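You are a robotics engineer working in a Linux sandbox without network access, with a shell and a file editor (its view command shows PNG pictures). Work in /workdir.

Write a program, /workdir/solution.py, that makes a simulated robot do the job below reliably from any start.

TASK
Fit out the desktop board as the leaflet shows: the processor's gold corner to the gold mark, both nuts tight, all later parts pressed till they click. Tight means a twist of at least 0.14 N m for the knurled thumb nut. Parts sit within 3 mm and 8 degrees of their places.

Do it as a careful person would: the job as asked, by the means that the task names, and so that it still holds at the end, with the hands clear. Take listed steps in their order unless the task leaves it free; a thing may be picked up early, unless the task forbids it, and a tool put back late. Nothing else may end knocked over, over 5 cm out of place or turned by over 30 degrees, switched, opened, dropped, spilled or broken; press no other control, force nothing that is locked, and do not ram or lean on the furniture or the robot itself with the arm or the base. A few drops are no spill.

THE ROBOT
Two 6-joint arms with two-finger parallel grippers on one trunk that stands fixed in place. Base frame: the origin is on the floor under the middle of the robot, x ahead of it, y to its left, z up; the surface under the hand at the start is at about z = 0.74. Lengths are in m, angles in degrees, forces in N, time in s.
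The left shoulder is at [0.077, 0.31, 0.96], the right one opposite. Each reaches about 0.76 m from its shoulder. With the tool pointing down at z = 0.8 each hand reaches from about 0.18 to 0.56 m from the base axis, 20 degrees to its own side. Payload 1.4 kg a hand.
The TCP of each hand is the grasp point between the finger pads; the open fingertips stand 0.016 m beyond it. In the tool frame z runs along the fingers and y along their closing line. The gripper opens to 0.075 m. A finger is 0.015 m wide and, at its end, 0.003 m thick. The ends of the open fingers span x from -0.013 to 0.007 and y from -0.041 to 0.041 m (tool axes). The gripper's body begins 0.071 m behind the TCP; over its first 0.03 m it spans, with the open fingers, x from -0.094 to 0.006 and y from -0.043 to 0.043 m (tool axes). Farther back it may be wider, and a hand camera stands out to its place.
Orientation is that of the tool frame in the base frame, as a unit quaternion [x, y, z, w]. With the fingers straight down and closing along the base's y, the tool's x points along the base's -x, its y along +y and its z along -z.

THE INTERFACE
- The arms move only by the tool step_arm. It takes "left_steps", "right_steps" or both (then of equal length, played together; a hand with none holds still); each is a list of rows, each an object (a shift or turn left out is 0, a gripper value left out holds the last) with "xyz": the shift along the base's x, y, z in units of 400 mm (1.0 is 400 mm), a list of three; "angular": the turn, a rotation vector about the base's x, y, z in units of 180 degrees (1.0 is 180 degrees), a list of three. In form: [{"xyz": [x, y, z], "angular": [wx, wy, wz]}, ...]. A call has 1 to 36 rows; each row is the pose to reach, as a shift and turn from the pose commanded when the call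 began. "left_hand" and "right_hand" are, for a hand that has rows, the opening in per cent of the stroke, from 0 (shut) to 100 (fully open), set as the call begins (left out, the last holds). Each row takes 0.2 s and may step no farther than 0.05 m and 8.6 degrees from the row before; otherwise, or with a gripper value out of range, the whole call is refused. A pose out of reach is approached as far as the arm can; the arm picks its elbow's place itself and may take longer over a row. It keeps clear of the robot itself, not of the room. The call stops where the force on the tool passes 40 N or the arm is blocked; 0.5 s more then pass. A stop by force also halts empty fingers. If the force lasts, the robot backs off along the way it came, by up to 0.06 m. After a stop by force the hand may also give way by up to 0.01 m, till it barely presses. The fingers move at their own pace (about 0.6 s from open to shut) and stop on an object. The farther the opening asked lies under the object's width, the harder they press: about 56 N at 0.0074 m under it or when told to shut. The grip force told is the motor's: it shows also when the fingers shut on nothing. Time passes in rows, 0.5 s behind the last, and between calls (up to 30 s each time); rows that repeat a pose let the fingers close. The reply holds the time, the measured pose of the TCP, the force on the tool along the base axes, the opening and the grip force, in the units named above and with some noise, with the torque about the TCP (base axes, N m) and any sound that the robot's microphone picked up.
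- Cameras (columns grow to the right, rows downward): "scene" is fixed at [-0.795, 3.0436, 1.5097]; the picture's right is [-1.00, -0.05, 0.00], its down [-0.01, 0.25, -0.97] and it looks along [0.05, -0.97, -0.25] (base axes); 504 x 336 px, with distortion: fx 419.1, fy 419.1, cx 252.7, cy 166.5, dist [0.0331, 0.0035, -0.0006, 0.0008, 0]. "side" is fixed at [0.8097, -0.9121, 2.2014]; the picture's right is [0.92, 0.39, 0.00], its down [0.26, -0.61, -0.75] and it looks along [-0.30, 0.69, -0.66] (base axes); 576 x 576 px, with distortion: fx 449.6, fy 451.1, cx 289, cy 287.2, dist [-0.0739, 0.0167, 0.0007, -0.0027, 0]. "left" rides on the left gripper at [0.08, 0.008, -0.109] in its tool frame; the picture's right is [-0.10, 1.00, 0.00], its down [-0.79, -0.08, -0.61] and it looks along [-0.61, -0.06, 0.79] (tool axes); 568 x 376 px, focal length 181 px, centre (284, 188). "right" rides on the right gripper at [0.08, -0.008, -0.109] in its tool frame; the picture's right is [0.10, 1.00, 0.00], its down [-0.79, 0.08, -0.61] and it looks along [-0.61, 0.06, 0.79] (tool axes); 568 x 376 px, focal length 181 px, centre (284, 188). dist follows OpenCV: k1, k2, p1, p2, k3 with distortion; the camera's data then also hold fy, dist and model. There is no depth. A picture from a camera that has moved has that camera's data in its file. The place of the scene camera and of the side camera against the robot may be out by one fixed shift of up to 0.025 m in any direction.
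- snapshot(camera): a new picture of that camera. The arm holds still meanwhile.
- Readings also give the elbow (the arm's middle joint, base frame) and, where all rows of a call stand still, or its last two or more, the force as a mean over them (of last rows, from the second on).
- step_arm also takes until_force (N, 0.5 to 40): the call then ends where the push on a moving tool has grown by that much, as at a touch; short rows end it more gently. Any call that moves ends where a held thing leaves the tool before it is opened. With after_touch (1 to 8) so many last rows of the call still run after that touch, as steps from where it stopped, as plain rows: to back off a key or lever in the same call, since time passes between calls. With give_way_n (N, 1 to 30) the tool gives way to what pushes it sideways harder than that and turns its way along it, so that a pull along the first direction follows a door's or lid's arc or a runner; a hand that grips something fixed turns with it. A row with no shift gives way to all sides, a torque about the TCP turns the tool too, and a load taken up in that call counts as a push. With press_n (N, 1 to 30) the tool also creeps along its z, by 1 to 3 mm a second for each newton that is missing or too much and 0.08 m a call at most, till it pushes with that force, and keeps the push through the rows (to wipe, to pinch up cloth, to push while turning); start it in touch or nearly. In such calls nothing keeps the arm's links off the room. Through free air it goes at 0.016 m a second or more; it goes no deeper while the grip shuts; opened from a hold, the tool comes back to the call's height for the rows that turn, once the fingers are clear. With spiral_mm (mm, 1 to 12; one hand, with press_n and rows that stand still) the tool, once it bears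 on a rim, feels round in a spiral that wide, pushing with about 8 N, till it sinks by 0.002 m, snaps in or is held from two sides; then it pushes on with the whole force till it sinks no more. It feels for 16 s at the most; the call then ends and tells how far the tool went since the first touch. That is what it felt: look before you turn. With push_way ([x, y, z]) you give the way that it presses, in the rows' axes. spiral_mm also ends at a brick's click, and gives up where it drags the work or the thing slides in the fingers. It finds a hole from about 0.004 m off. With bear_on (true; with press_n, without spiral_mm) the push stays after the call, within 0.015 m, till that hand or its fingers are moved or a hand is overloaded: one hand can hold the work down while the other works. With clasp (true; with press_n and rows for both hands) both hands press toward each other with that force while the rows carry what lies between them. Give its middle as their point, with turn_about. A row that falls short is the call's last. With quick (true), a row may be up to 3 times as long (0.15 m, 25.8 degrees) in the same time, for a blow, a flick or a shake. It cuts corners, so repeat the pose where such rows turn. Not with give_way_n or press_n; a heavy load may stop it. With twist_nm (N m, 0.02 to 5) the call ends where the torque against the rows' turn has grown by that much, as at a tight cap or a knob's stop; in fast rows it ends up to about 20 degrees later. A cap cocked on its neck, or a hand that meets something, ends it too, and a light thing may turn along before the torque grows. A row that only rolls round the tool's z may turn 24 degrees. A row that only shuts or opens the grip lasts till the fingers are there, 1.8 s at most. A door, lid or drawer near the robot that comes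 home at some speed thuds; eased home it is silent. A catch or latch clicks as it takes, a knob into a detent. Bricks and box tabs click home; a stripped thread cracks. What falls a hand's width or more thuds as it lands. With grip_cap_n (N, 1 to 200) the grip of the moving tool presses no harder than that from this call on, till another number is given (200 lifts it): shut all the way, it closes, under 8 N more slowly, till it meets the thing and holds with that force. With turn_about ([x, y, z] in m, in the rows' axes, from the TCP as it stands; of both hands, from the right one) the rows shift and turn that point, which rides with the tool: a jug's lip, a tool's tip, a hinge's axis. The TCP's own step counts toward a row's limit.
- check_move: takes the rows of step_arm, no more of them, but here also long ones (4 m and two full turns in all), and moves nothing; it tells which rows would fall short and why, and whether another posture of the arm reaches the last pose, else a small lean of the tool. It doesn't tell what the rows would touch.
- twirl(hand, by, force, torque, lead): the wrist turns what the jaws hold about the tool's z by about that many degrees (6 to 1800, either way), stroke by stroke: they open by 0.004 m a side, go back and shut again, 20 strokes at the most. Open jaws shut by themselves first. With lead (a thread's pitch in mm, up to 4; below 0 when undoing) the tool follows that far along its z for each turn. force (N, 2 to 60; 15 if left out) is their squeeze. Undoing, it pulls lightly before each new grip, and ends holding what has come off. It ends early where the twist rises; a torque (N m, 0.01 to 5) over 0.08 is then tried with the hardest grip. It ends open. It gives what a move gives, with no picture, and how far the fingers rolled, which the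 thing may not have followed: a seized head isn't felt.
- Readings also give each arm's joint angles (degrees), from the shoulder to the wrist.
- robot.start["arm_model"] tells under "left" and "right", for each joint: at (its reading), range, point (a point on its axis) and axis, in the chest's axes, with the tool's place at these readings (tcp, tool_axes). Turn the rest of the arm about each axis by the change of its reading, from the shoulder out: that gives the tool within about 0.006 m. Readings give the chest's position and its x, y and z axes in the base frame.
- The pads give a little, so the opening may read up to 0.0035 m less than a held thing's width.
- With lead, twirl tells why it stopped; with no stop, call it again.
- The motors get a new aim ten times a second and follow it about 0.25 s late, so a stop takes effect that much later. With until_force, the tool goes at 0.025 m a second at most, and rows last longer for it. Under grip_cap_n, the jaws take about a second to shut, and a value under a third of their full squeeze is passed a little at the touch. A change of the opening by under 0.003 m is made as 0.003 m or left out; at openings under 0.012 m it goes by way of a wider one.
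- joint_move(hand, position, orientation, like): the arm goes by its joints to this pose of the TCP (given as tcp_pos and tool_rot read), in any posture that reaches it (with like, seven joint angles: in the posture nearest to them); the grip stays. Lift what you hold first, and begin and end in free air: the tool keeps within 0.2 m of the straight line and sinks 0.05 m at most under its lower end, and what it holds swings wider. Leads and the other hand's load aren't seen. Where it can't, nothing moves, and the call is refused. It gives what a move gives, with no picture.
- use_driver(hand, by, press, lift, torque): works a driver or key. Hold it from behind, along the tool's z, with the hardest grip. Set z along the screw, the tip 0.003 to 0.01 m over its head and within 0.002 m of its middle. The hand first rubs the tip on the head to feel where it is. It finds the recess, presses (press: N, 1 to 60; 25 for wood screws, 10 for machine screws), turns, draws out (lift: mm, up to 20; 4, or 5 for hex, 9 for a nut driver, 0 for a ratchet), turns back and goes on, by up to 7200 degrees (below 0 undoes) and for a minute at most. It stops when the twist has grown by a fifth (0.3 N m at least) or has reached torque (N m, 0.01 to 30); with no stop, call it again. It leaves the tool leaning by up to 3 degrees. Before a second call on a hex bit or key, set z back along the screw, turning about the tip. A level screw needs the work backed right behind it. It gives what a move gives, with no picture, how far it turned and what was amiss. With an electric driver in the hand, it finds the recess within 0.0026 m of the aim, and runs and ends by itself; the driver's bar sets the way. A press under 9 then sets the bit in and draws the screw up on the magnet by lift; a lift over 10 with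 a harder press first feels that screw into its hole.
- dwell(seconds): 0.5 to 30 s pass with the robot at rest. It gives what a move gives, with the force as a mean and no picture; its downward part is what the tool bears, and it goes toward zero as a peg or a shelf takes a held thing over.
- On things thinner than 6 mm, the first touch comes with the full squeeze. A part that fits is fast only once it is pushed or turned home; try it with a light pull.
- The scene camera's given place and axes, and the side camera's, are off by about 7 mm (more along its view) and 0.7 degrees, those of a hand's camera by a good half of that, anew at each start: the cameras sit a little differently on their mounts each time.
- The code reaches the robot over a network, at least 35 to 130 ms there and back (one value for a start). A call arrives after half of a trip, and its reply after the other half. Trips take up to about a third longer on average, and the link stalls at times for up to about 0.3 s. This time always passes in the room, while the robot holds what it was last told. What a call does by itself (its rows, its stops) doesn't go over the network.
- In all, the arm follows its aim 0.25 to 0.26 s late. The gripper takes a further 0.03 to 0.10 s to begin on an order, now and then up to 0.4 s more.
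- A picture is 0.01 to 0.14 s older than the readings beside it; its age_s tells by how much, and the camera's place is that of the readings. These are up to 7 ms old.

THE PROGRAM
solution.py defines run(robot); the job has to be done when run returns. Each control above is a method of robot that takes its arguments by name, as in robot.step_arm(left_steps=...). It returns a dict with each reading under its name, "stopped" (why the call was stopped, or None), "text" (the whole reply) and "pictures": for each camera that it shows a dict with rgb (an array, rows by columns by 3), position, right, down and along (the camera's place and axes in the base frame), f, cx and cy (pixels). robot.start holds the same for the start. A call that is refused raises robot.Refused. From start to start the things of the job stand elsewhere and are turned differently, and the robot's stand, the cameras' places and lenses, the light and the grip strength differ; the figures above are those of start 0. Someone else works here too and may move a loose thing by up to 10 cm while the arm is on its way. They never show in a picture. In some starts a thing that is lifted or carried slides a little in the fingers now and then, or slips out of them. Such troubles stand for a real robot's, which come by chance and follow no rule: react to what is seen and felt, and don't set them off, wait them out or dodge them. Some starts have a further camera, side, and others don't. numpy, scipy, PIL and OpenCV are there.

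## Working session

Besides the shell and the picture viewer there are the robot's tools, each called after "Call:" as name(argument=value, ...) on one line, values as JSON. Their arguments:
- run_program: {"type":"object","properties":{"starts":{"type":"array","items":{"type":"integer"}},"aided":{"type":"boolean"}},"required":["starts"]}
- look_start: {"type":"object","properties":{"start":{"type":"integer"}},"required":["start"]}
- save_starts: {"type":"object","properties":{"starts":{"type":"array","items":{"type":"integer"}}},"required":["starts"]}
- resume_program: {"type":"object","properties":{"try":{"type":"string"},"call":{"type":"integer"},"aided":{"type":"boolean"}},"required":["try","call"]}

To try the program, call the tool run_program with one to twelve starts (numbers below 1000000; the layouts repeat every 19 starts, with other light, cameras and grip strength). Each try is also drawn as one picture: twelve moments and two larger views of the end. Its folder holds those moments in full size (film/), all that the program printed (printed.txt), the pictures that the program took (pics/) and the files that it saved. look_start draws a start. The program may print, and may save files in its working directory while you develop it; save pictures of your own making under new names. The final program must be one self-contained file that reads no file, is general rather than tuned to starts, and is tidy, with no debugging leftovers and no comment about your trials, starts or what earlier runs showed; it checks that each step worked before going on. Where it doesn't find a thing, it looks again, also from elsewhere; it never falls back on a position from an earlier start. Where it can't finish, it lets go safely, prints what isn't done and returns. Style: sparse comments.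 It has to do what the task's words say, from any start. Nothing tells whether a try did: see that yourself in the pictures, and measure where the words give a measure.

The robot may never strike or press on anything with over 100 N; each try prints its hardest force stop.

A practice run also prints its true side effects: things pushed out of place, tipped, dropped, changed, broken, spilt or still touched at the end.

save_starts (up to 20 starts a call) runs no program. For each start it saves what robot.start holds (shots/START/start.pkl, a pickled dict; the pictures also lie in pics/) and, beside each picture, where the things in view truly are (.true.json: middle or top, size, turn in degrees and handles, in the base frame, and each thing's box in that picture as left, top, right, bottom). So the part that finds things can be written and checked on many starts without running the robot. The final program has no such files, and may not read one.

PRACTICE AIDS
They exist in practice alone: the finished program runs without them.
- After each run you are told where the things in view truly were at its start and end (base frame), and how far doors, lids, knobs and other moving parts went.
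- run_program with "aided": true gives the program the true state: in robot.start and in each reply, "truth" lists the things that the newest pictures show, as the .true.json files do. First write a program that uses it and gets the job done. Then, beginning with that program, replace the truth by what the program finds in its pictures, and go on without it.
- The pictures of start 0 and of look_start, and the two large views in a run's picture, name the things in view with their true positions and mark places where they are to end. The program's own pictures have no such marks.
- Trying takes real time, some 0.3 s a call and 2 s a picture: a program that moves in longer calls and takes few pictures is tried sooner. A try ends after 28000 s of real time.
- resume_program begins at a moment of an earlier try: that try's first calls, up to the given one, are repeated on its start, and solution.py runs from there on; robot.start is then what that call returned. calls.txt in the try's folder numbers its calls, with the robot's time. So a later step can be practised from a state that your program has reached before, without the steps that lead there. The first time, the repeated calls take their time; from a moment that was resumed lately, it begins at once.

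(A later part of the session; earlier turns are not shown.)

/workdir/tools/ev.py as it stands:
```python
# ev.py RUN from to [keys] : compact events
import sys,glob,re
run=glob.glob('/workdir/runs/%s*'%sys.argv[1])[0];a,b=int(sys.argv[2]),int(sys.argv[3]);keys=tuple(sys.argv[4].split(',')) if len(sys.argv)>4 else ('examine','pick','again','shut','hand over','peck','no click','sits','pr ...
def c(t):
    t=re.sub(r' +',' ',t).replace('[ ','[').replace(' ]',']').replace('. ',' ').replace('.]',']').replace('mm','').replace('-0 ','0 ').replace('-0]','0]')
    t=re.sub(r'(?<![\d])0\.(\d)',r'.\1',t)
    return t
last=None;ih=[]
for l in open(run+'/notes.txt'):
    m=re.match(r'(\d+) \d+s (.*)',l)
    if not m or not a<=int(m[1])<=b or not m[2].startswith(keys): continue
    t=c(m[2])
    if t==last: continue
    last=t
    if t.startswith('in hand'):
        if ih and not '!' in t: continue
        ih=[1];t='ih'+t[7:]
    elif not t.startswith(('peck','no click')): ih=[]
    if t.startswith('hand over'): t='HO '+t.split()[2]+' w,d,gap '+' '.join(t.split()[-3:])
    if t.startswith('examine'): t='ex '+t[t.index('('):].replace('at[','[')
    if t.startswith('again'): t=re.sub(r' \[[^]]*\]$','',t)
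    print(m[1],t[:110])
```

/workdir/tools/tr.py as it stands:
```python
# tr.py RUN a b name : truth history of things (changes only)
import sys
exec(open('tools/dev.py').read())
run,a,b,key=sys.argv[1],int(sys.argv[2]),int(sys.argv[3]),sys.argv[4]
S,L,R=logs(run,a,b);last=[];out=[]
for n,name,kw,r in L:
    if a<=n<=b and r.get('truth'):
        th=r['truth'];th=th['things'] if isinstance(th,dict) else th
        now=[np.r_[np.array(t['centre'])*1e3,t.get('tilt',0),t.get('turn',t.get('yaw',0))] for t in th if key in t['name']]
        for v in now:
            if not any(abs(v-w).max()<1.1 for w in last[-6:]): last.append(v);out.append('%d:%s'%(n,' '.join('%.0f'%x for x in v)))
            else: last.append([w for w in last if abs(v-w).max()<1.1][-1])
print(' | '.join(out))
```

```bash
cd /workdir && K=pick,shut,peck,no,pressed,sits,STUCK,next,lay,hand,plan,ex,again,arr; for a in "052_start182 967 1010" "052_start189 897 935" "052_start189 1322 1360" "052_start187 1600 1660"; do echo "== $a"; python3 tools/ev.py $a $K 2>&1 | cut -c1-165 | head -24; done
```

```text
== 052_start182 967 1010
970 ex ((.86 .83 1)) [640 179 745] z[0 0 1] y[0 1 0] E(-2 0 0 t0/0)
970 plan 41 True False
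970 pick clock cell left at[631 179 765] z[.5 0 -.87] y[0 1 0] 20.1 36.1 19.3
973 again .68/.97/1.0 [1.5 1.7 .4 0 0 0] E(0 1 0 t0/0)
974 arrive [-.8 -.3 .6]
975 shut 25.9 [20.1] 52
980 ex ((.71 .81 1)) [641 181 746] z[0 0 1] y[-.01 1 0] E(-1 2 1 t0/0)
980 plan 65 True False
980 pick clock cell left at[633 181 766] z[.42 0 -.91] y[-.01 1 0] 20.1 36.1 19.0
982 again .54/.88/1.0 [.3 -.1 .1 0 0 0] E(-1 2 1 t0/0)
983 arrive [-1.2 -.9 .2]
984 shut 26.2 [20.1] 52
989 ex ((.78 .87 1)) [641 181 746] z[0 0 1] y[-.01 1 0] E(-1 3 1 t0/1)
989 plan 89 True False
989 pick clock cell left at[633 180 766] z[.42 0 -.91] y[-.01 1 0] 20.1 36.1 19.0
991 again .49/.87/1.0 [.2 -.5 .2 0 0 0] E(0 2 1 t0/1)
992 arrive [2.6 .2 2.5]
994 again .55/.88/1.0 [-.4 -2.7 .3 0 0 0] E(-1 0 1 t0/1)
995 arrive [-1.4 .6 -.1]
996 shut 26.2 [20.1] 52
1001 ex ((.87 .83 1)) [641 179 746] z[0 0 1] y[-.02 1 0] E(-1 1 1 t0/2)
1001 plan 112 True False
1001 pick clock cell left at[631 179 766] z[.5 .01 -.87] y[-.02 1 0] 20.1 36.1 19.3
1004 again .64/.93/1.0 [.5 .9 .1 0 0 -.1] E(-1 2 1 t0/2)
== 052_start189 897 935
901 ex ((.68 .82 1)) [591 126 745] z[0 0 1] y[0 1 0] E(2 -4 0 t0/0)
901 plan 22 False False
901 pick clock cell left at[580 126 764] z[.64 0 -.77] y[0 1 0] 20.1 36.1 19.9
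904 again .67/.74/1.0 [-1.6 -.2 -.8 0 .1 0] E(0 -4 -1 t0/0)
905 arrive [.4 1 .3]
906 shut 26.0 [20.1] 56
911 ex ((.70 .64 1)) [591 127 744] z[0 0 1] y[.02 1 0] E(2 -3 -1 t0/0)
911 plan 46 False False
911 pick clock cell left at[579 127 763] z[.64 -.01 -.77] y[.02 1 0] 20.1 36.1 19.9
913 again .68/.90/1.0 [-.3 .1 -.4 0 0 .1] E(1 -3 -1 t0/0)
914 arrive [-.6 -.1 .7]
915 shut 26.0 [20.1] 57
920 ex ((.74 .60 1)) [590 127 744] z[0 0 1] y[.02 1 0] E(1 -3 -1 t0/0)
920 plan 70 False False
920 pick clock cell left at[579 127 763] z[.64 -.01 -.77] y[.02 1 0] 20.1 36.1 19.9
922 again .68/.72/.9 [0 -.1 -.3 0 0 .1] E(1 -3 -1 t0/0)
923 arrive [.3 -.5 .2]
924 shut 26.0 [20.1] 57
929 ex ((.69 .57 1)) [591 127 744] z[0 0 1] y[.02 1 0] E(2 -3 -1 t0/0)
929 plan 94 False False
929 pick clock cell left at[579 127 763] z[.64 -.01 -.77] y[.02 1 0] 20.1 36.1 19.9
932 again .52/.92/1.0 [-.2 -.3 -.2 0 0 0] E(1 -3 -1 t0/0)
933 arrive [1.5 .7 .7]
935 again .81/.79/.8 [.4 -.2 .2 0 0 0] E(2 -3 0 t0/0)
== 052_start189 1322 1360
1326 ex ((1.04 .96 .85) (.79 .83 .68)) [483 80 744] z[.23 -.97 0] y[-.97 -.23 .02] E?
1326 plan inf False False
1326 pick security module left at[485 67 756] z[0 0 -1] y[-.93 .37 0] 27.0 36.6 16.0
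1328 again 1.01/.92/1.0 [.9 -.3 -.2 -.1 0 -.4] E?
1329 arrive [-.6 3.7 -.4]
1331 again .95/.79/1.0 [1.6 .1 -.3 -.2 0 -.5] E?
1332 arrive [1.1 2.7 -.5]
1334 again .95/.93/1.0 [1.3 -.5 -.6 -.1 .3 -.2] E?
1335 arrive [.3 0 -.9]
1336 shut 16.9 [27] 57
1340 lay down at[344 23 744] z[-.5 -.87 0] y[-.87 .5 0] at[339 27 742] z[-.51 -.86 -.01] y[-.86 .5 .02]
1345 ex ((1.10 .84 .82) (.91 .70 .66) (.86 .69 .63) (.81 .57 .67) (.55 .88 .72)) [345 23 744] z[-.91 -.41 -.02] y[-
1345 plan inf False False
1345 pick security module right at[333 17 762] z[0 0 -1] y[-.38 .93 0] 18.8 34.8 8.0
1348 again 1.03/.87/1.0 [2.6 -.6 -.6 -.3 .6 -.3] E?
1349 arrive [.6 0 1.9]
1351 again 1.01/.86/1.0 [.8 0 -.6 -.3 .5 -.1] E?
1352 arrive [1 .2 1]
1353 shut 16.7 [18.8] 57
1357 lay down at[348 -6 744] z[-.87 -.5 0] y[-.5 .87 0] at[345 -9 742] z[-.87 -.5 .02] y[-.5 .87 0]
== 052_start187 1600 1660
1603 ex ((1.10 .88 .86) (.75 .64 .78) (.81 .75 .78) (.68 .66 .79)) [692 237 746] z[.45 .89 -.01] y[.89 -.45 -.02] E
1603 plan inf False False
1603 pick start button left at[689 247 762] z[.59 -.05 -.81] y[.29 .94 .15] 24.1 40.1 10.0
1606 again .00/.00/.0 [0 0 0 0 0 0] E?
1607 arrive [-7.2 .9 -3.5]
1609 again .00/.00/.0 [0 0 0 0 0 0] E?
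1610 arrive [-12.4 1.9 -.9]
1612 again .00/.00/.0 [0 0 0 0 0 0] E?
1613 arrive [-5.5 -.3 -2.8]
1615 again .00/.00/.0 [0 0 0 0 0 0] E?
1618 arrive [.2 -2.8 -6.9]
1622 ex ((1.03 .91 .86) (.77 .62 .79) (.71 .64 .79) (.76 .36 .77)) [692 236 746] z[.44 .9 -.02] y[.9 -.44 -.02] E?
1622 plan inf False False
1622 pick start button left at[689 247 762] z[.59 -.05 -.81] y[.29 .94 .15] 24.0 40.0 10.0
1624 again .00/.00/.0 [0 0 0 0 0 0] E?
1625 arrive [-8 2.2 -3]
1627 again .00/.00/.0 [0 0 0 0 0 0] E?
1628 arrive [-6.6 0 -2.4]
1630 again .00/.00/.0 [0 0 0 0 0 0] E?
1631 arrive [-8.8 2.6 -1]
1633 again .00/.00/.0 [0 0 0 0 0 0] E?
1634 arrive [-10.8 1.3 -.5]
1638 ex ((1.06 .92 .86) (.83 .66 .80) (.76 .71 .77) (.65 .67 .79)) [692 235 746] z[.45 .89 -.02] y[.89 -.45 -.03] E
1638 plan inf False False
```

```bash
cd /workdir && K=pick,shut,peck,no,pressed,sits,STUCK,next,lay,hand,plan,in,watch; for a in "052_start182 47 200" "052_start189 1700 1820" "052_start184 1520 1680"; do echo "== $a"; python3 tools/ev.py $a $K 2>&1 | cut -c1-140 | head -42; done
```

```text
== 052_start182 47 200
49 plan 3.04 False False
49 pick processor right at[445 -263 772] z[.04 .5 -.87] y[1 -.09 0] 40.0 56.0 8.0
54 shut 38.6 [40] 52
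56 ih .85/.82/.9 [-1 .5 -.5 .1 .4 .1]
56 next [.78] .78 False False
57 watch at[553 95 822] z[.42 -.4 -.82] y[-.07 .88 -.46]
60 ih .85/.80/.9 [-.7 .5 -.6 -1 2.2 -.4]
69 peck 1.8 [1.1 0 3.1 -3.2 1.8 0] 4.7 E(0 2 1 t4/3)
88 peck 1.3 [.8 -.6 2.6 -3.5 2.1 .9] 4.2 E(0 3 0 t4/3)
105 peck 2.9 [2 .7 4 -4.2 1.1 -.2] 6.0 E(0 2 1 t4/4)
129 peck 8.0 [5.1 .2 7.6 -.5 -.6 -.2] 9.7 E(0 2 1 t1/2)
139 peck 4.1 [3.7 -2.5 4.2 -2 -.9 -.3] 6.3 E(-1 3 1 t2/4)
161 peck 7.7 [4.5 1.2 8 -1.4 -.9 -.9] 9.8 E(-1 2 2 t2/2)
177 peck 4.5 [2.4 -.7 4.2 -1.9 .5 1] 6.5 E(0 3 1 t2/3)
188 peck 5.6 [5.5 -.9 5.3 -1.7 -1.7 -1.3] 7.2 E(0 2 1 t2/4)
192 next [.74] .74 False False
194 watch at[544 91 822] z[.54 -.45 -.71] y[-.08 .81 -.58]
197 ih .89/.78/.9 [-1.1 0 -.2 -.8 -.3 .2]
== 052_start189 1700 1820
1700 watch at[505 -87 872] z[.16 .6 -.79] y[-.72 -.48 -.5]
1703 ih .41/.80/1.0 [1.4 .2 -3.6 .2 -.1 -.2]
1713 peck 4.4 [.9 -1.6 3.6 .2 .4 0] 4.5 E?
1722 peck 4.1 [.9 -1.1 4.3 -1.3 -1.5 .1] 4.8 E?
1743 peck 4.6 [0 -.8 4.1 0 .3 -.1] 4.5 E?
1751 ih .53/.83/1.0! [3 .7 -5.4 -1.6 2.1 -.5]
1764 peck 4.8 [.5 .3 3.8 -.5 -.4 .6] 4.3 E?
1777 peck 5.4 [-.4 -1.8 4.9 -1 -.4 .5] 5.1 E?
1792 peck 4.9 [.3 1.7 4.9 .6 0 -.2] 5.6 E?
1805 peck 4.2 [-.1 -.7 4.1 -1 -1.2 .7] 4.1 E?
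1820 peck .3 [6.1 -2.4 .3 .1 -.4 .2] .9 E?
== 052_start184 1520 1680
1520 ih .80/.73/.8! [.7 -.1 4.8 -.5 -.6 -.3]
1520 HO left w,d,gap 1.2 24.0 [31.3]
1524 shut 1.1 [1.2] 55
1528 ih .80/.77/1.0 [-.6 -.9 1.6 .6 0 -.3]
1528 next [.11] .11 False False
1529 watch at[637 -53 882] z[.52 -.69 -.51] y[.81 .59 .03]
1532 ih .74/.82/1.0 [-.2 -.6 2.3 .9 .3 -.3]
1546 peck -6.2 [-11.4 -2.6 -1 .3 .6 .5] 22.2 E(-2 -1 0 t1/1)
1562 peck -6.9 [-9.9 -1 -1.7 -.1 1 -.1] 22.8 E(-1 -1 1 t1/1)
1574 peck -6.4 [-9.1 -1.7 -1.4 0 .4 -.1] 22.5 E(-1 -1 1 t0/1)
1587 ih .44/.48/1.0! [13.3 -1 -3.2 3.2 5 .5]
1593 ih .68/.79/1.0! [4.1 -1.5 6.4 1 1.4 -.8]
1593 next [.12] .12 False False
1595 watch at[637 -54 879] z[.52 -.69 -.51] y[.81 .59 .03]
1598 ih .77/.80/1.0 [.8 -.3 -.8 .5 .6 .3]
1614 peck -4.0 [-1.1 2.5 3.5 1.9 .4 .9] 31.9 E(0 -1 -1 t2/2)
1632 peck -7.2 [-3.1 -2.1 -1.6 .8 1.3 1.3] 31.6 E(7 -1 0 t2/1)
1637 sits .22/.21/.9! [4.1 3.5 -3.2 8.8 -13.5 8.7] E(16 -3 1 t16/27)
1640 sits .27/.22/1.0 [-.7 1.2 1.7 .9 2.9 .5] E(21 1 8 t3/27)
1642 sits .24/.40/1.0 [4.5 -.6 .5 -1.4 -7 -1.9] E(21 1 5 t7/27)
1664 plan inf False False
```

```bash
cd /workdir && K=pick,shut,drag,STUCK,plan,arr,ex; python3 tools/ev.py 052_start171 286 560 $K 2>&1 | cut -c1-185 | grep -v "^[0-9]* ex ()" | head -60; python3 tools/tr.py 052_start171 286 726 nut | head -30
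```

```text
289 ex ((.96 .86 .48) (.77 .74 .50) (.65 .53 .39) (.44 .28 .39)) [735 -22 740] z[0 0 1] y[.08 1 0] E(0 -5 0 t0/0)
289 plan inf False False
289 drag left 23 at[724 -23 776] z[.66 -.58 -.48] y[.4 -.28 .88] [-30 84.8 0] 0
292 arrive [-.9 .3 -.8]
295 dragged [-36.5 78.8 -19] [9.5 -6.4 .2]
303 ex ((.91 .86 .64) (.59 .32 .58) (.45 .36 .62) (.53 .35 .54)) [738 -10 750] z[-.83 -.55 -.02] y[-.55 .83 .01] E
303 plan inf False False
303 drag right 14.75 at[716 9 763] z[.65 .59 -.47] y[-.54 -.08 -.84] [0 -.1 0] 15.0
307 arrive [-1.6 -.9 -.3]
308 dragged [0 -.1 0] [10.8 3.7 -4.7]
316 ex ((.46 .32 .76) (.59 .39 .59) (.59 .52 .58) (.44 .37 .64)) [745 -50 740] z[-.02 .01 1] y[.11 .99 -.01] E(-3 
316 ex ((.64 .71 .78) (.66 .75 .68) (.60 .49 .52) (.56 .52 .50)) [742 -41 746] z[.91 -.42 -.01] y[-.42 -.91 0] E?
352 ex ((.69 .54 .80) (.66 .57 .79) (.50 .51 .85) (.47 .57 .85)) [753 -54 746] z[-.89 .45 0] y[.45 .89 .01] E?
352 ex ((.66 .52 .60) (.53 .36 .76) (.57 .48 .64) (.41 .39 .61)) [742 -58 749] z[.54 .84 .03] y[.84 -.54 0] E(1 -2
354 ex ((.82 .87 .67) (.46 .52 .61)) [756 -36 750] z[-.56 -.83 0] y[-.83 .56 -.03] E(1 0 1 t90/90)
357 ex ((.69 .64 .73) (.41 .43 .83) (.40 .37 .67) (.35 .37 .61) (.41 .37 .66)) [753 -35 751] z[-.53 -.85 -.02] y[-
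357 plan inf False False
357 drag left 55 at[738 -34 772] z[.89 -.1 -.44] y[-.43 .07 -.9] [-73.1 -82.2 0] 0
362 arrive [-.2 -.4 -.4]
365 dragged [-54 -54.8 -3.3] [14 -2.6 1.5]
404 ex ((.61 .59 .85) (.42 .67 .92) (.51 .35 .85) (.42 .38 .84)) [745 -57 746] z[.53 .85 -.01] y[.85 -.53 .04] E?
404 ex ((.80 .78 .67) (.39 .45 .86) (.50 .49 .69) (.29 .32 .69)) [757 -37 750] z[-.55 -.84 -.01] y[-.83 .55 -.07] 
406 ex ((1.05 .95 .55) (1.01 .89 .55) (.48 .49 .40) (.46 .49 .41)) [432 -399 745] z[1 -.06 -.01] y[-.06 -1 -.03] E
409 ex ((.90 .79 .15)) [759 -36 750] z[-.54 -.84 -.02] y[-.84 .53 -.11] E(1 1 1 t91/90)
409 plan inf False False
409 drag right 44 at[744 -48 772] z[.87 .07 -.48] y[.47 .09 .88] [-70.5 -84.4 0] 0
413 arrive [1.9 1.3 -.2]
416 dragged [-82.9 -76.7 -25.3] [7.7 5.5 .2]
454 ex ((1.11 .95 .55) (1.06 .89 .54) (.91 .66 .42) (.83 .64 .41)) [432 -399 745] z[1 -.07 -.02] y[-.07 -1 -.03] E
506 ex ((.87 .85 .58) (.52 .51 .61) (.48 .42 .60) (.48 .37 .58)) [757 -38 750] z[-.56 -.83 0] y[-.83 .56 -.03] E(0
508 ex ((1.09 .82 .55) (1.04 .78 .56) (.87 .77 .45) (.46 .47 .40)) [432 -398 745] z[1 -.06 -.01] y[-.06 -1 .03] E?
511 ex ((.92 .76 .15)) [759 -35 750] z[-.54 -.84 -.03] y[-.84 .54 -.03] E(2 2 1 t92/90)
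511 plan inf False False
511 drag right 57 at[744 -48 772] z[.87 .07 -.48] y[.47 .09 .88] [-70.4 -84.5 0] 0
515 arrive [.2 -2.4 .5]
518 dragged [-81.8 -74.9 -22.3] [8.2 6.1 -.2]
526 ex ((.89 .73 .64) (.52 .48 .75) (.59 .55 .67) (.33 .31 .72)) [756 -35 750] z[-.56 -.83 -.01] y[-.82 .56 -.1] E
526 plan inf False False
526 drag right 60 at[741 -45 773] z[.71 .52 -.48] y[-.53 -.07 -.85] [-38.3 -46.1 0] 0
530 arrive [-.1 1.2 .6]
535 dragged [-12.9 2.5 -8.7] [.8 .7 -1]
543 ex ((.98 .81 .66) (.57 .40 .68) (.54 .42 .64) (.52 .41 .56)) [750 -37 750] z[-.46 -.89 0] y[-.89 .46 0] E(0 0 
543 plan inf False False
543 drag right 70 at[730 -23 764] z[.67 .57 -.49] y[-.53 -.11 -.84] [6.4 -69.7 0] 15.0
547 arrive [-.6 -2.5 1.2]
548 dragged [3.9 -68.8 -4.5] [12.1 4.3 -5.2]
556 ex ((.46 .42 .82) (.53 .35 .64) (.40 .40 .61) (.36 .33 .68)) [761 -69 740] z[-.05 .04 1] y[-.38 .92 -.05] E(-1
556 ex ((.65 .41 .94) (.59 .57 .93) (.73 .56 .80) (.70 .56 .77)) [768 -64 746] z[-.98 .21 -.02] y[.21 .98 0] E?
559 ex ((.91 .85 .66) (.54 .39 .79) (.56 .53 .68) (.41 .52 .66)) [762 -56 750] z[-.23 -.97 .01] y[-.97 .23 0] E(-2
559 plan inf False False
559 drag right 75 at[752 -72 768] z[.89 .12 -.45] y[.42 .21 .88] [-.09 -.06 0] 0
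286:735 -17 752 0 -45 | 286:514 68 784 0 -82 | 293:735 -18 752 3 -45 | 294:735 -19 753 7 -45 | 295:728 -15 749 90 -58 | 308:748 -46 749 90 -34 | 365:751 -47 749 90 -34 | 414:751 -47 749 88 -38 | 415:751 -47 750 88 -40 | 516:751 -47 750 86 -46 | 533:745 -47 749 90 -27 | 548:761 -63 749 90 -14 | 566:754 -62 749 90 -13 | 579:759 -73 749 90 -8 | 607:751 -72 749 90 -8 | 619:759 -107 749 90 58 | 639:760 -107 750 92 57 | 640:756 -115 749 90 46 | 656:746 -125 749 90 -139 | 685:748 -127 749 90 -140 | 714:748 -107 749 90 178
```

```bash
cd /workdir; wc -l src/*.py; cat src/q_job.py
```

```text
   162 src/a_geom.py
   131 src/b_render.py
   192 src/c_models.py
   162 src/d_track.py
   162 src/e_calib.py
   105 src/f_arm.py
    96 src/g_terrain.py
   210 src/h_find.py
   117 src/h_seek.py
   107 src/i_kinds.py
   217 src/j_scene.py
   117 src/k_grasp.py
   264 src/l_plan.py
   275 src/m_hand.py
   370 src/n_look.py
   334 src/o_pick.py
   265 src/p_seat.py
   176 src/q_job.py
   131 src/z_dev.py
  3593 total


# ---------------------------------------------------------------- the job

PATIENCE = 1400


class Job(Fitter):
    def fetch(self, part):
        """Picks a part up. Tells the hand that holds it."""
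        for hand in self.hands.values():
            if hand.part is part:
                return hand
        if any(hand.part for hand in self.hands.values()):
            raise Stuck('a hand is not free')
        part.fetches, places = part.fetches + 1, []
        while len(places) < 18 and sum(norm(place - places[-1]) < 0.008 for place in places) < 8:
            self.locate(part)
            places.append(part.middle)
            hand = None if self.make_room(part) else self.pick(part, self.planner(part))
            if hand:
                part.fetches = 0
                return hand
        part.decoys.append(places[-1])
        part.lose(places[-1])
        raise Stuck('the %s could not be picked up' % part.kind.name)

    def make_room(self, part):
        """Lays the video card down elsewhere if it stands before a part that is hard to get at. Tells whether it did."""
        card = self.scene.parts[-1]
        if card.state != 'home' or part.state != 'loose' or card.T is None:
            return False
        hard = part.fetches > 1 or part.misses > 1 or len(part.drags) > 1 or beyond_reach(part.middle) > 0.035
        if not hard or norm(card.middle - part.middle) > 0.17 or part.middle[0] < card.middle[0] - 0.02:
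            return False
        self.lay_down(self.arrange(card)[0])
        return True

    def arrange(self, part):
        """Fetches the part and passes it on till a hand can seat it. Tells that hand, the seat that it can reach, and the terrain."""
        hand, misses = self.fetch(part), 0
        planner = self.planner(part)
        for _ in range(7):
            self.in_hand(hand, [hand.look()], self.scene.around())
            cost, seat = self.seating(hand, planner.terrain, self.scene.board)
            step = planner.best({hand.side: (hand.grasp, np.zeros(1), cost)})
            note('next', cost, step.cost, step.taker is not None, step.rest is not None)
            if step.side is None or misses > 2:
                planner.grasps.shun(hand.grasp.G[0])
                break
            if step.rest is not None:
                self.set_down(hand, step.rest, planner.terrain)
                hand = self.fetch(part)
                planner = self.planner(part)
            elif step.taker is None:
                return hand, seat, planner.terrain
            elif self.hand_over(hand, step, planner.terrain):
                hand = hand.other
            else:
                planner.grasps.shun(step.taker.G[0])
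                planner, misses = self.planner(part), misses + 1
        raise Stuck('there is no way to get the %s to its place' % part.kind.name)

    def insert(self, part):
        """Brings a part into its seat and lets go of it."""
        part.layings = 0
        for offsets in np.split(SEARCH, 3):
            hand, seat, terrain = self.arrange(part)
            if self.seat(hand, seat, terrain, offsets):
                if not part.fast and self.sits(part, hand.look()):
                    part.fast = not part.kind.clicks and not part.kind.stop
                return
        self.grasps(part.kind).shun(hand.grasp.G[0])
        raise Stuck('the %s does not go into its place' % part.kind.name)

    def waits(self, part):
        """Whether a nut is run down and has to wait for the other one, so that the cooler stays level."""
        fellows = [p for p in self.scene.parts if p.kind is part.kind and p.state != 'seated']
        return part.state == 'seated' and part.turns > LOOSE_TURNS and bool(fellows)

    def fasten(self, part):
        if part.kind.stop:
            alone = any(p.kind is part.kind and p.state != 'seated' for p in self.scene.parts)
            return self.screw(part, LOOSE_TURNS if alone else MOST_TURNS)
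        for _ in range(2):
            hand = self.press_home(part)
            if part.fast or not self.sits(part, hand.look()):
                return
        if part.kind.name == 'clock cell':
            self.roll(part)
        part.state = 'seated' if part.fast else 'astray'

    def free_hands(self):
        for hand in list(self.hands.values()) * 2:
            try:
                if hand.part is not None:
                    self.lay_down(hand)
            except Slipped:
                self.mislay(hand)
            except Exception as trouble:
                note('STUCK', trouble if isinstance(trouble, Stuck) else traceback.format_exc()[-700:])
                print('The %s hand cannot let go: %s' % (hand.side, trouble))

    def mislay(self, hand):
        """Gives up a part that has left the fingers."""
        part, place = hand.part, apply(hand.load, hand.part.model.middle)
        note('SLIP', part.kind.name, hand.load)
        hand.part = None
        part.lose(np.r_[place[:2], TABLE_Z + 0.01])
        hand.glide(shifted(hand.tool, 0.02 * Z))

    def fit_part(self, part):
        """Some tries to bring a part into its seat and make it fast."""
        for _ in range(3):
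            if part.fast or self.waits(part) or part.spent > PATIENCE:
                return
            began = self.hands['left'].reply['t']
            try:
                if part.state != 'seated':
                    self.insert(part)
                if part.state == 'seated' and not part.fast:
                    self.fasten(part)
            except Slipped as slip:
                self.mislay(slip.hand)
            except Exception as trouble:
                note('STUCK', trouble if isinstance(trouble, Stuck) else traceback.format_exc()[-700:])
                print('Trouble with the %s: %s' % (part.kind.name, trouble))
                self.free_hands()
            part.spent += self.hands['left'].reply['t'] - began

    def mend(self):
        """Refits a part that has been heard to pop out of its seat. The tall ones are the likeliest."""
        fast = [part for part in self.scene.parts if part.fast and part.kind.clicks]
        if sum(hand.clicks for hand in self.hands.values()) >= len(fast):
            return
        note('POPPED')
        for part in sorted(fast, key=lambda p: -p.T[2, 3] - p.model.high[2])[:5]:
            if all(self.sits(part, view) for view in self.close_up(part, ())):
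                self.press_home(part)
                part.fast, found = True, part.fast
            else:
                part.fast, part.spent, found = False, 0, True
                self.fit_part(part)
            if found:
                break
        self.hands['left'].clicks = sum(part.fast for part in fast) - self.hands['right'].clicks

    def work(self):
        self.survey()
        for step in self.steps:
            parts = [part for part in self.scene.parts if part.kind in step]
            for part in parts * 3:
                self.fit_part(part)
            self.mend()
            if not all(part.fast for part in self.scene.parts if part.kind in step or part.state in ('seated', 'astray')):
                raise Stuck('a step of the leaflet could not be finished')

    def withdraw(self):
        """Lets go of everything and takes the hands out of the way."""
        for hand in self.hands.values():
            try:
                self.free_hands()
                hand.park(self.scene.terrain() if self.scene else Terrain([], 0.83))
            except Exception as trouble:
                print('The %s hand stays where it is: %s' % (hand.side, trouble))


def run(robot):
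    job = Job(robot)
    try:
        job.work()
    except Exception as trouble:
        print('Stopped:', trouble)
    job.withdraw()
    undone = [part.kind.name for part in job.scene.parts if not part.fast] if job.scene else ['everything']
    print('Not done: ' + ', '.join(undone) if undone else 'The board is fitted out.')
```

```bash
cd /workdir; cat src/p_seat.py
```

```text
# ---------------------------------------------------------------- seating

SEARCH = MM * np.array([(0, 0, 0)] * 2 + [(r * np.cos(a), r * np.sin(a), 0) for r, a in zip(
    0.6 * np.sqrt(np.arange(2, 24)), np.arange(22) * 137.5 * DEG)])
NUT_OPENING, PITCH, STROKE_STEP, LOOSE_TURNS, MOST_TURNS = 0.032, 0.0008, 6.9 * DEG, 5.9, 12
CELL_OPENING, ROLL_STEP = 0.013, 17 * DEG


class Fitter(Handler):
    """Sets parts into their seats, presses them home and turns the nuts."""

    def line_up(self, hand, entry, terrain, board):
        """Brings the part just over its entry, so that the shoulder alone will lower it in. Tells the board's pose if it could."""
        def miss():
            point = apply(board, entry[:3, 3])
            swing, gap = jacobian(hand.side, hand.q, point)[:3, 1], hand.load[:3, 3] - point
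            turn = difference(hand.load, board @ entry)[3:]
            askew = max(abs(turn[2]) * hand.part.kind.foot - 0.0006, 0) + 0.012 * max(norm(turn[:2]) - 2 * DEG, 0)
            note('line up', (gap - swing * gap[2] / swing[2])[:2], gap[2], askew)
            return norm(gap - swing * gap[2] / swing[2]) + max(-gap[2], 0) + max(gap[2] - 0.008, 0) + askew

        for tries in range(10):
            goal = board @ entry @ inv(hand.grasp.G[0])
            if self.cal.reach(hand.side, goal)[1] < -DEG:
                return None
            q = self.cal.readings(hand.side, goal)
            q[1] += 0.004 / jacobian(hand.side, q, apply(board, entry[:3, 3]))[2, 1]
            hand.run_in(self.cal.tool(hand.side, q), terrain)
            if miss() < 0.0011 + 0.0001 * tries:
                board = self.sight_seat(hand)[0]
                if miss() < 0.0007 + 0.0001 * tries:
                    break
        return board if miss() < 0.005 else None

    def seating(self, hand, terrain, board, near=None):
        """The cost of bringing the held part home in its present grasp, if need be but for a last press, and the best seat."""
        seats = hand.part.seat @ np.vstack([hand.part.kind.seatings, hand.part.kind.cants])
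        extra = 0 if near is None else np.where(abs(seats - near).max((1, 2)) < 0.22, 0, np.inf)
        for short in (0, 0.002):
            cost, k = rate_seats(self.cal, hand.side, hand.grasp, shifted(board @ seats, short * Z), terrain, extra)
            if np.isfinite(cost[0]):
                break
        return cost + 1500 * short, seats[k[0]]

    def present(self, hand, entry, terrain):
        """Holds the part over its entry, where both cameras make it out. Tells the board's pose."""
        self.go(hand, shifted(self.scene.board @ entry, 0.02 * Z) @ inv(hand.grasp.G[0]), terrain)
        places, scores = [], []
        for tries in range(4):
            if tries < 3:
                self.watch(hand, shifted(hand.tool, -0.018 * Z), terrain, places)
            else:
                hand.other.travel(places[np.argmax(scores)], terrain)
            board, fit = self.sight_seat(hand, True)
            places.append(hand.other.tool)
            scores.append(fit.look + fit.share / 2)
            if not self.watching or scores[-1] > 0.72 - 0.05 * tries or tries == 2 and np.argmax(scores) == 2:
                break
        if scores[-1] < 0.5:
            raise Stuck('the %s cannot be made out in the fingers' % hand.part.kind.name)
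        return board

    def gone_in(self, hand, seat, depth, terrain, felt=None):
        """Looks whether the held part is inside its seat, or over it with the fingers resting on something: 1 if so, a half if it may be."""
        kind, seen = hand.part.kind, self.sight_seat(hand, False, (0.003, 0.006) if felt is not None else (-0.003, 0.002))[0]
        miss, shift = difference(hand.load, seen @ seat), self.scene.board @ inv(seen)
        height, aside = miss[2] if felt is None else (felt + 2 * miss[2]) / 3, norm(miss[:2])
        room = terrain.clearance(shift @ hand.tool, opened(FINGER_BALLS, hand.opening))
        note('peck' if felt is not None else 'no click', felt, miss, room, err(hand.part, shift @ hand.load))
        if room < 0.0012 and aside < 0.0012 and height < depth + (0.004 if kind.broad else -0.001):
            return 1
        if felt is None:
            hand.part.presses += 1
            return int(height < depth + min(0.0006 * hand.part.presses - 0.0026, 0.0005) and aside < 0.0025 + 0.002 * kind.broad)
        if kind.tab and miss[2] + aside > 0.0055:
            return 0
        if height < max((depth + kind.stop) / 2 + 0.0005, 0.0036 * kind.clicks) and aside < 0.0025 + kind.clicks * (0.0017 + 0.003 * kind.broad):
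            return 1
        return 0.5 * (height < depth - 0.001 and aside < 0.0015)

    def seat(self, hand, seat, terrain, offsets):
        """Tries to set the held part into a seat, which is given in the board's frame. Tells whether it went in and was let go."""
        part, kind = hand.part, hand.part.kind
        first = hand.grasp.G[0].copy()
        board = self.present(hand, shifted(seat, kind.entry * Z), terrain)
        clicks, hand.unsure = hand.clicks, 0
        for tries, offset in enumerate(offsets):
            distance, angle = kind.apart(hand.grasp.G[0], first)
            if distance > 0.002 or angle > 3 * DEG:
                cost, seat = self.seating(hand, terrain, board, seat)
                if angle > 10 * DEG or np.isinf(cost[0]):
                    break
            level = seat[2, 3] < part.seat[2, 3] + 1e-6
            depth = kind.entry if level else JUST_INSIDE
            firm = level and kind.clicks and norm((apply(inv(hand.grasp.G[0]), ANCHOR))[:2]) < max(0.035, 0.8 * kind.foot)
            board = self.line_up(hand, shifted(seat, depth * Z + offset), terrain, board)
            if board is None or tries and hand.unsure > 2:
                break
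            point, clicks = apply(board, seat[:3, 3]), min(clicks, hand.clicks)
            touch = hand.sink(hand.load[2, 3] - point[2] - depth + 0.001, point)
            home = self.cal.readings(hand.side, shifted(self.cal.tool(hand.side, touch), (kind.stop + 0.001 - depth) * Z))
            hand.push(point, (3, touch), (7.5, home))
            inside = hand.clicks > clicks or self.gone_in(hand, seat, depth, terrain, hand.load[2, 3] - point[2] + 0.0026)
            if inside and firm:
                hand.press((15, 22, 29), point, home, clicks)
            hand.relax(point)
            if inside == 1 and firm and hand.clicks == clicks:
                inside = self.gone_in(hand, seat, depth, terrain)
                if inside and kind.name == 'memory stick':
                    hand.press((35, 41), point, home, clicks)
                    hand.relax(point)
            if inside == 1 or hand.clicks > clicks:
                self.release(hand, shifted(self.scene.board @ part.seat, kind.stop * Z), terrain, 'seated')
                part.fast, part.turns = hand.clicks > clicks, 0
                return True
            hand.glide(shifted(hand.tool, (point[2] + depth + 0.01 - hand.load[2, 3]) * Z))
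        hand.glide(shifted(hand.tool, 0.02 * Z))
        if hand.unsure:
            hand.drive(hand.ahead(hand.q + np.outer((0, 0.01, 0.05), SHOULDER) / jacobian(hand.side, hand.q)[2, 1]))
        return False

    def sits(self, part, view):
        """Looks whether a part that was let go sits in its seat, or so that a press can bring it home."""
        scene, kind, views = self.scene, part.kind, [view]
        high, askew = (kind.entry, 8 * DEG) if kind.clicks else (min(kind.entry / 2, 0.003), 3.5 * DEG)
        while True:
            view, hand = views[-1], self.hands[views[-1].side]
            self.board_in(hand, view)
            board = hand.board
            shift = board @ inv(scene.board)
            T, around = shift @ part.T, [(model, shift @ T) for model, T in scene.around([part])]
            doubts, both = [lying_doubt(part, T, *doubt) for doubt in ((0.7, 1.5, 2, 2), (4, 3, 8, 8))], [view] + self.side_views(hand, board)
            fit = seek(kind, T, *doubts, both, lambda v: v.hand + around)
            miss = fit.T[:3, 3] - T[:3, 3]
            for view in both: note('sits', '%.2f/%.2f/%.1f' % (fit.look, fit.share, fit.seen) + '!' * fit.surprise, difference(fit.T, T), err(part, inv(shift) @ fit.T), view=view, show=[(part.model, fit.T)])
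            if fit.sure and norm(miss[:2]) < (0.005 if kind.broad and kind.clicks else 0.002) and miss[2] < high and kind.apart(fit.T, T)[1] < askew:
                return True
            more = self.close_up(part, views) if len(views) < 3 else []
            if not more:
                break
            views += more
        part.T, part.state = inv(shift) @ fit.T if fit.sure else part.T, 'astray'
        return False

    def press_home(self, part):
        """Presses on a part with the shut fingers till it clicks. Tells the hand that did."""
        terrain, found = self.scene.terrain(), []
        top = part.T[:3, 3].copy()
        top[2] = terrain.height(top, 2)
        yaw, tilt, roll = [g.ravel() * DEG for g in np.meshgrid(np.arange(-30, 31, 15), np.arange(-20, 56, 5), np.arange(-90, 91, 30))]
        for hand in self.hands.values():
            R = pointing(np.arctan2(*(top - shoulder(hand.side))[1::-1]) + yaw, tilt, roll)
            T = pose(R, top - R @ TIP + np.outer(abs(R[:, 2, :2]) @ (0.00625, 0.0027), Z))
            room = np.minimum(*[self.cal.reach(hand.side, shifted(T, rise * Z))[1] for rise in (0, 0.02)])
            free = terrain.clearance(shifted(T, 0.005 * Z), hand_balls(0)[12:])
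            cost = np.where((room > DEG) & (free > 0.003), 2 * lack(room, 12 * DEG) + 2 * lack(free, 0.008), np.inf)
            cost += abs(tilt) + 0.3 * abs(roll) + abs(yaw * tilt) + 2 * norm(top - shoulder(hand.side))
            cost += sum(R[:, :, 2] @ way > 0.96 for way in part.pressed)
            found.append((cost.min(), hand, T[cost.argmin()]))
        cost, hand, T = min(found, key=lambda f: f[0])
        if not np.isfinite(cost):
            raise Stuck('the %s is out of reach for a press' % part.kind.name)
        part.pressed.append(T[:3, 2])
        self.go(hand, shifted(T, 0.02 * Z), terrain, 0)
        self.look(hand)
        T, clicks = hand.board @ inv(self.scene.board) @ T, hand.clicks
        for tries in range(4):
            hand.run_in(shifted(T, 0.004 * Z), terrain)
            if norm(hand.tool[:2, 3] - T[:2, 3]) < 0.0015:
                break
        point = apply(T, TIP)
        home = hand.sink(hand.tool[2, 3] - T[2, 3], point)
        hand.push(point, (5, home))
        hand.press((15, 23, 30, 36, 41), point, home, clicks)
        hand.relax(point)
        hand.glide(shifted(hand.tool, 0.02 * Z))
        part.fast = hand.clicks > clicks
        note('pressed', hand.side, T, part.fast)
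        return hand

    def roll(self, part):
        """Turns the round cell in its holder step by step, with a press after each, since it clicks only one way round."""
        terrain, middle, R = self.scene.terrain([part]), part.model.middle, rx(np.arange(4) * ROLL_STEP)
        seats, faces = part.seat @ pose(R, middle - R @ middle), self.grasps(part.kind)[self.grasps(part.kind).width < 0.005]
        cost = [rate_holds(self.cal, side, faces, self.scene.board @ seats, terrain, LETTING_GO) for side in self.hands]
        cost = np.maximum.accumulate(cost, 1)[:, 1:] + faces.cost - 1.5 * np.arange(3)[:, None]
        if np.isinf(cost.min()):
            return
        side, more, k = np.unravel_index(cost.argmin(), cost.shape)
        hand, stroke = list(self.hands.values())[side], seats[:more + 2] @ inv(faces.G[k])
        note('roll', hand.side, cost.min(), more, self.scene.board @ stroke[0], self.scene.board @ stroke[-1])
        self.go(hand, shifted(self.scene.board @ stroke[0], 0.03 * Z), terrain, CELL_OPENING)
        self.look(hand)
        stroke, point, clicks = hand.board @ stroke, apply(hand.board @ part.seat, middle), hand.clicks
        for _ in range(26 // (more + 1)):
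            hand.run_in(shifted(stroke[0], 0.001 * Z), self.scene.terrain(), -Z, 0.018)
            if hand.shut() and hand.opening < 0.0045:
                for T in stroke[1:]:
                    if hand.clicks == clicks:
                        path = hand.line(hand.tool, T, 0.005)
                        hand.drive(hand.ahead(path) + np.array([hand.bearing(4, point, q) - hand.aim_for(q) for q in path[1:]]))
                        note('rolled', difference(hand.tool, T), hand.opening, err(part, part.T))
                        hand.press((29,), point, hand.q, clicks)
                hand.relax(point)
            hand.grip(CELL_OPENING)
            hand.glide(shifted(hand.tool, 0.022 * Z))
            part.fast = hand.clicks > clicks
            if part.fast:
                break

    def strokes(self, part, home):
        """The hand that can turn a nut the farthest at one go, and its poses in the nut's frame from first to last."""
        terrain, found = self.scene.terrain([part]), []
        for hand, depth, tilt in itertools.product(self.hands.values(), (0.012, 0.009, 0.006), np.arange(-20, 51, 5) * DEG):
            radial = np.arctan2(*(home[:3, 3] - shoulder(hand.side))[1::-1])
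            R = pointing(radial + np.arange(22, -23, -1) * STROKE_STEP, tilt)
            T = pose(R, home[:3, 3] + (part.model.high[2] - depth) * Z - R @ ANCHOR)
            room = np.minimum(*[self.cal.reach(hand.side, shifted(T, rise * Z))[1] for rise in (0, 0.03)])
            free = terrain.clearance(T, hand_balls(NUT_OPENING))
            ease = np.minimum(room / (20 * DEG), free / 0.008)
            for count in (7, 11, 15, 19):
                least = np.lib.stride_tricks.sliding_window_view(ease, count).min(1)
                if least.max() > 0.2:
                    worth = np.log(count) - 2 * lack(least.max(), 1) + 60 * depth - 0.4 * abs(tilt)
                    found.append((worth, hand, inv(home) @ T[least.argmax():][:count]))
        if not found:
            raise Stuck('the nut is out of reach')
        return max(found, key=lambda f: f[0])[1:]

    def screw(self, part, most):
        """Turns a nut stroke by stroke, till it has made so many turns or is tight."""
        home = self.scene.board @ part.seat
        hand, stroke = self.strokes(part, home)
        terrain, stops = self.scene.terrain(), 0
        height = lambda: max(part.kind.stop - PITCH * part.turns, 0)
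        note('strokes', hand.side, len(stroke), home @ stroke[0])
        self.go(hand, shifted(home @ stroke[0], (height() + 0.03) * Z), terrain, NUT_OPENING)
        self.look(hand)
        place = pose(home[:3, :3], apply(hand.board, part.seat[:3, 3]))
        hand.run_in(shifted(place @ stroke[0], height() * Z), terrain, -Z, 0.02)
        while True:
            path = [self.cal.readings(hand.side, T) for T in shifted(place @ stroke, height() * Z)]
            gap = hand.tool[:3, 3] - self.cal.tool(hand.side, path[0])[:3, 3]
            if not hand.shut() or hand.opening < 0.012:
                part.state = 'astray'
                break
            start = hand.tool
            aims = [aim + hand.bearing(3, place[:3, 3], q) - hand.aim_for(q) for aim, q in zip(hand.ahead(path), path[1:])]
            reply = hand.drive(aims, twist_nm=0.2 + 0.08 * stops)
            turned = -difference(hand.tool, start)[5]
            part.turns += turned / (2 * np.pi)
            note('stroke', gap, hand.opening, turned / DEG, reply[hand.side + '_ft_torque'][2] * 100, part.turns)
            stops = stops + 1 if 'torque' in (reply['stopped'] or '') else 0
            part.fast = stops >= (2 if part.turns > LOOSE_TURNS - 0.3 else 4)
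            if part.fast or part.turns > most:
                break
            back = path[:max(int(turned / STROKE_STEP), 1)][::-1]
            hand.drive([hand.aim_for(hand.q)] * 3 + hand.ahead([hand.q] + back), opening=NUT_OPENING)
        hand.drive([hand.aim_for(hand.q)] * 3, opening=NUT_OPENING)
        hand.glide(shifted(hand.tool, 0.035 * Z))
        part.T = shifted(home, height() * Z)
        if part.turns > MOST_TURNS:
            part.state = 'astray'
```

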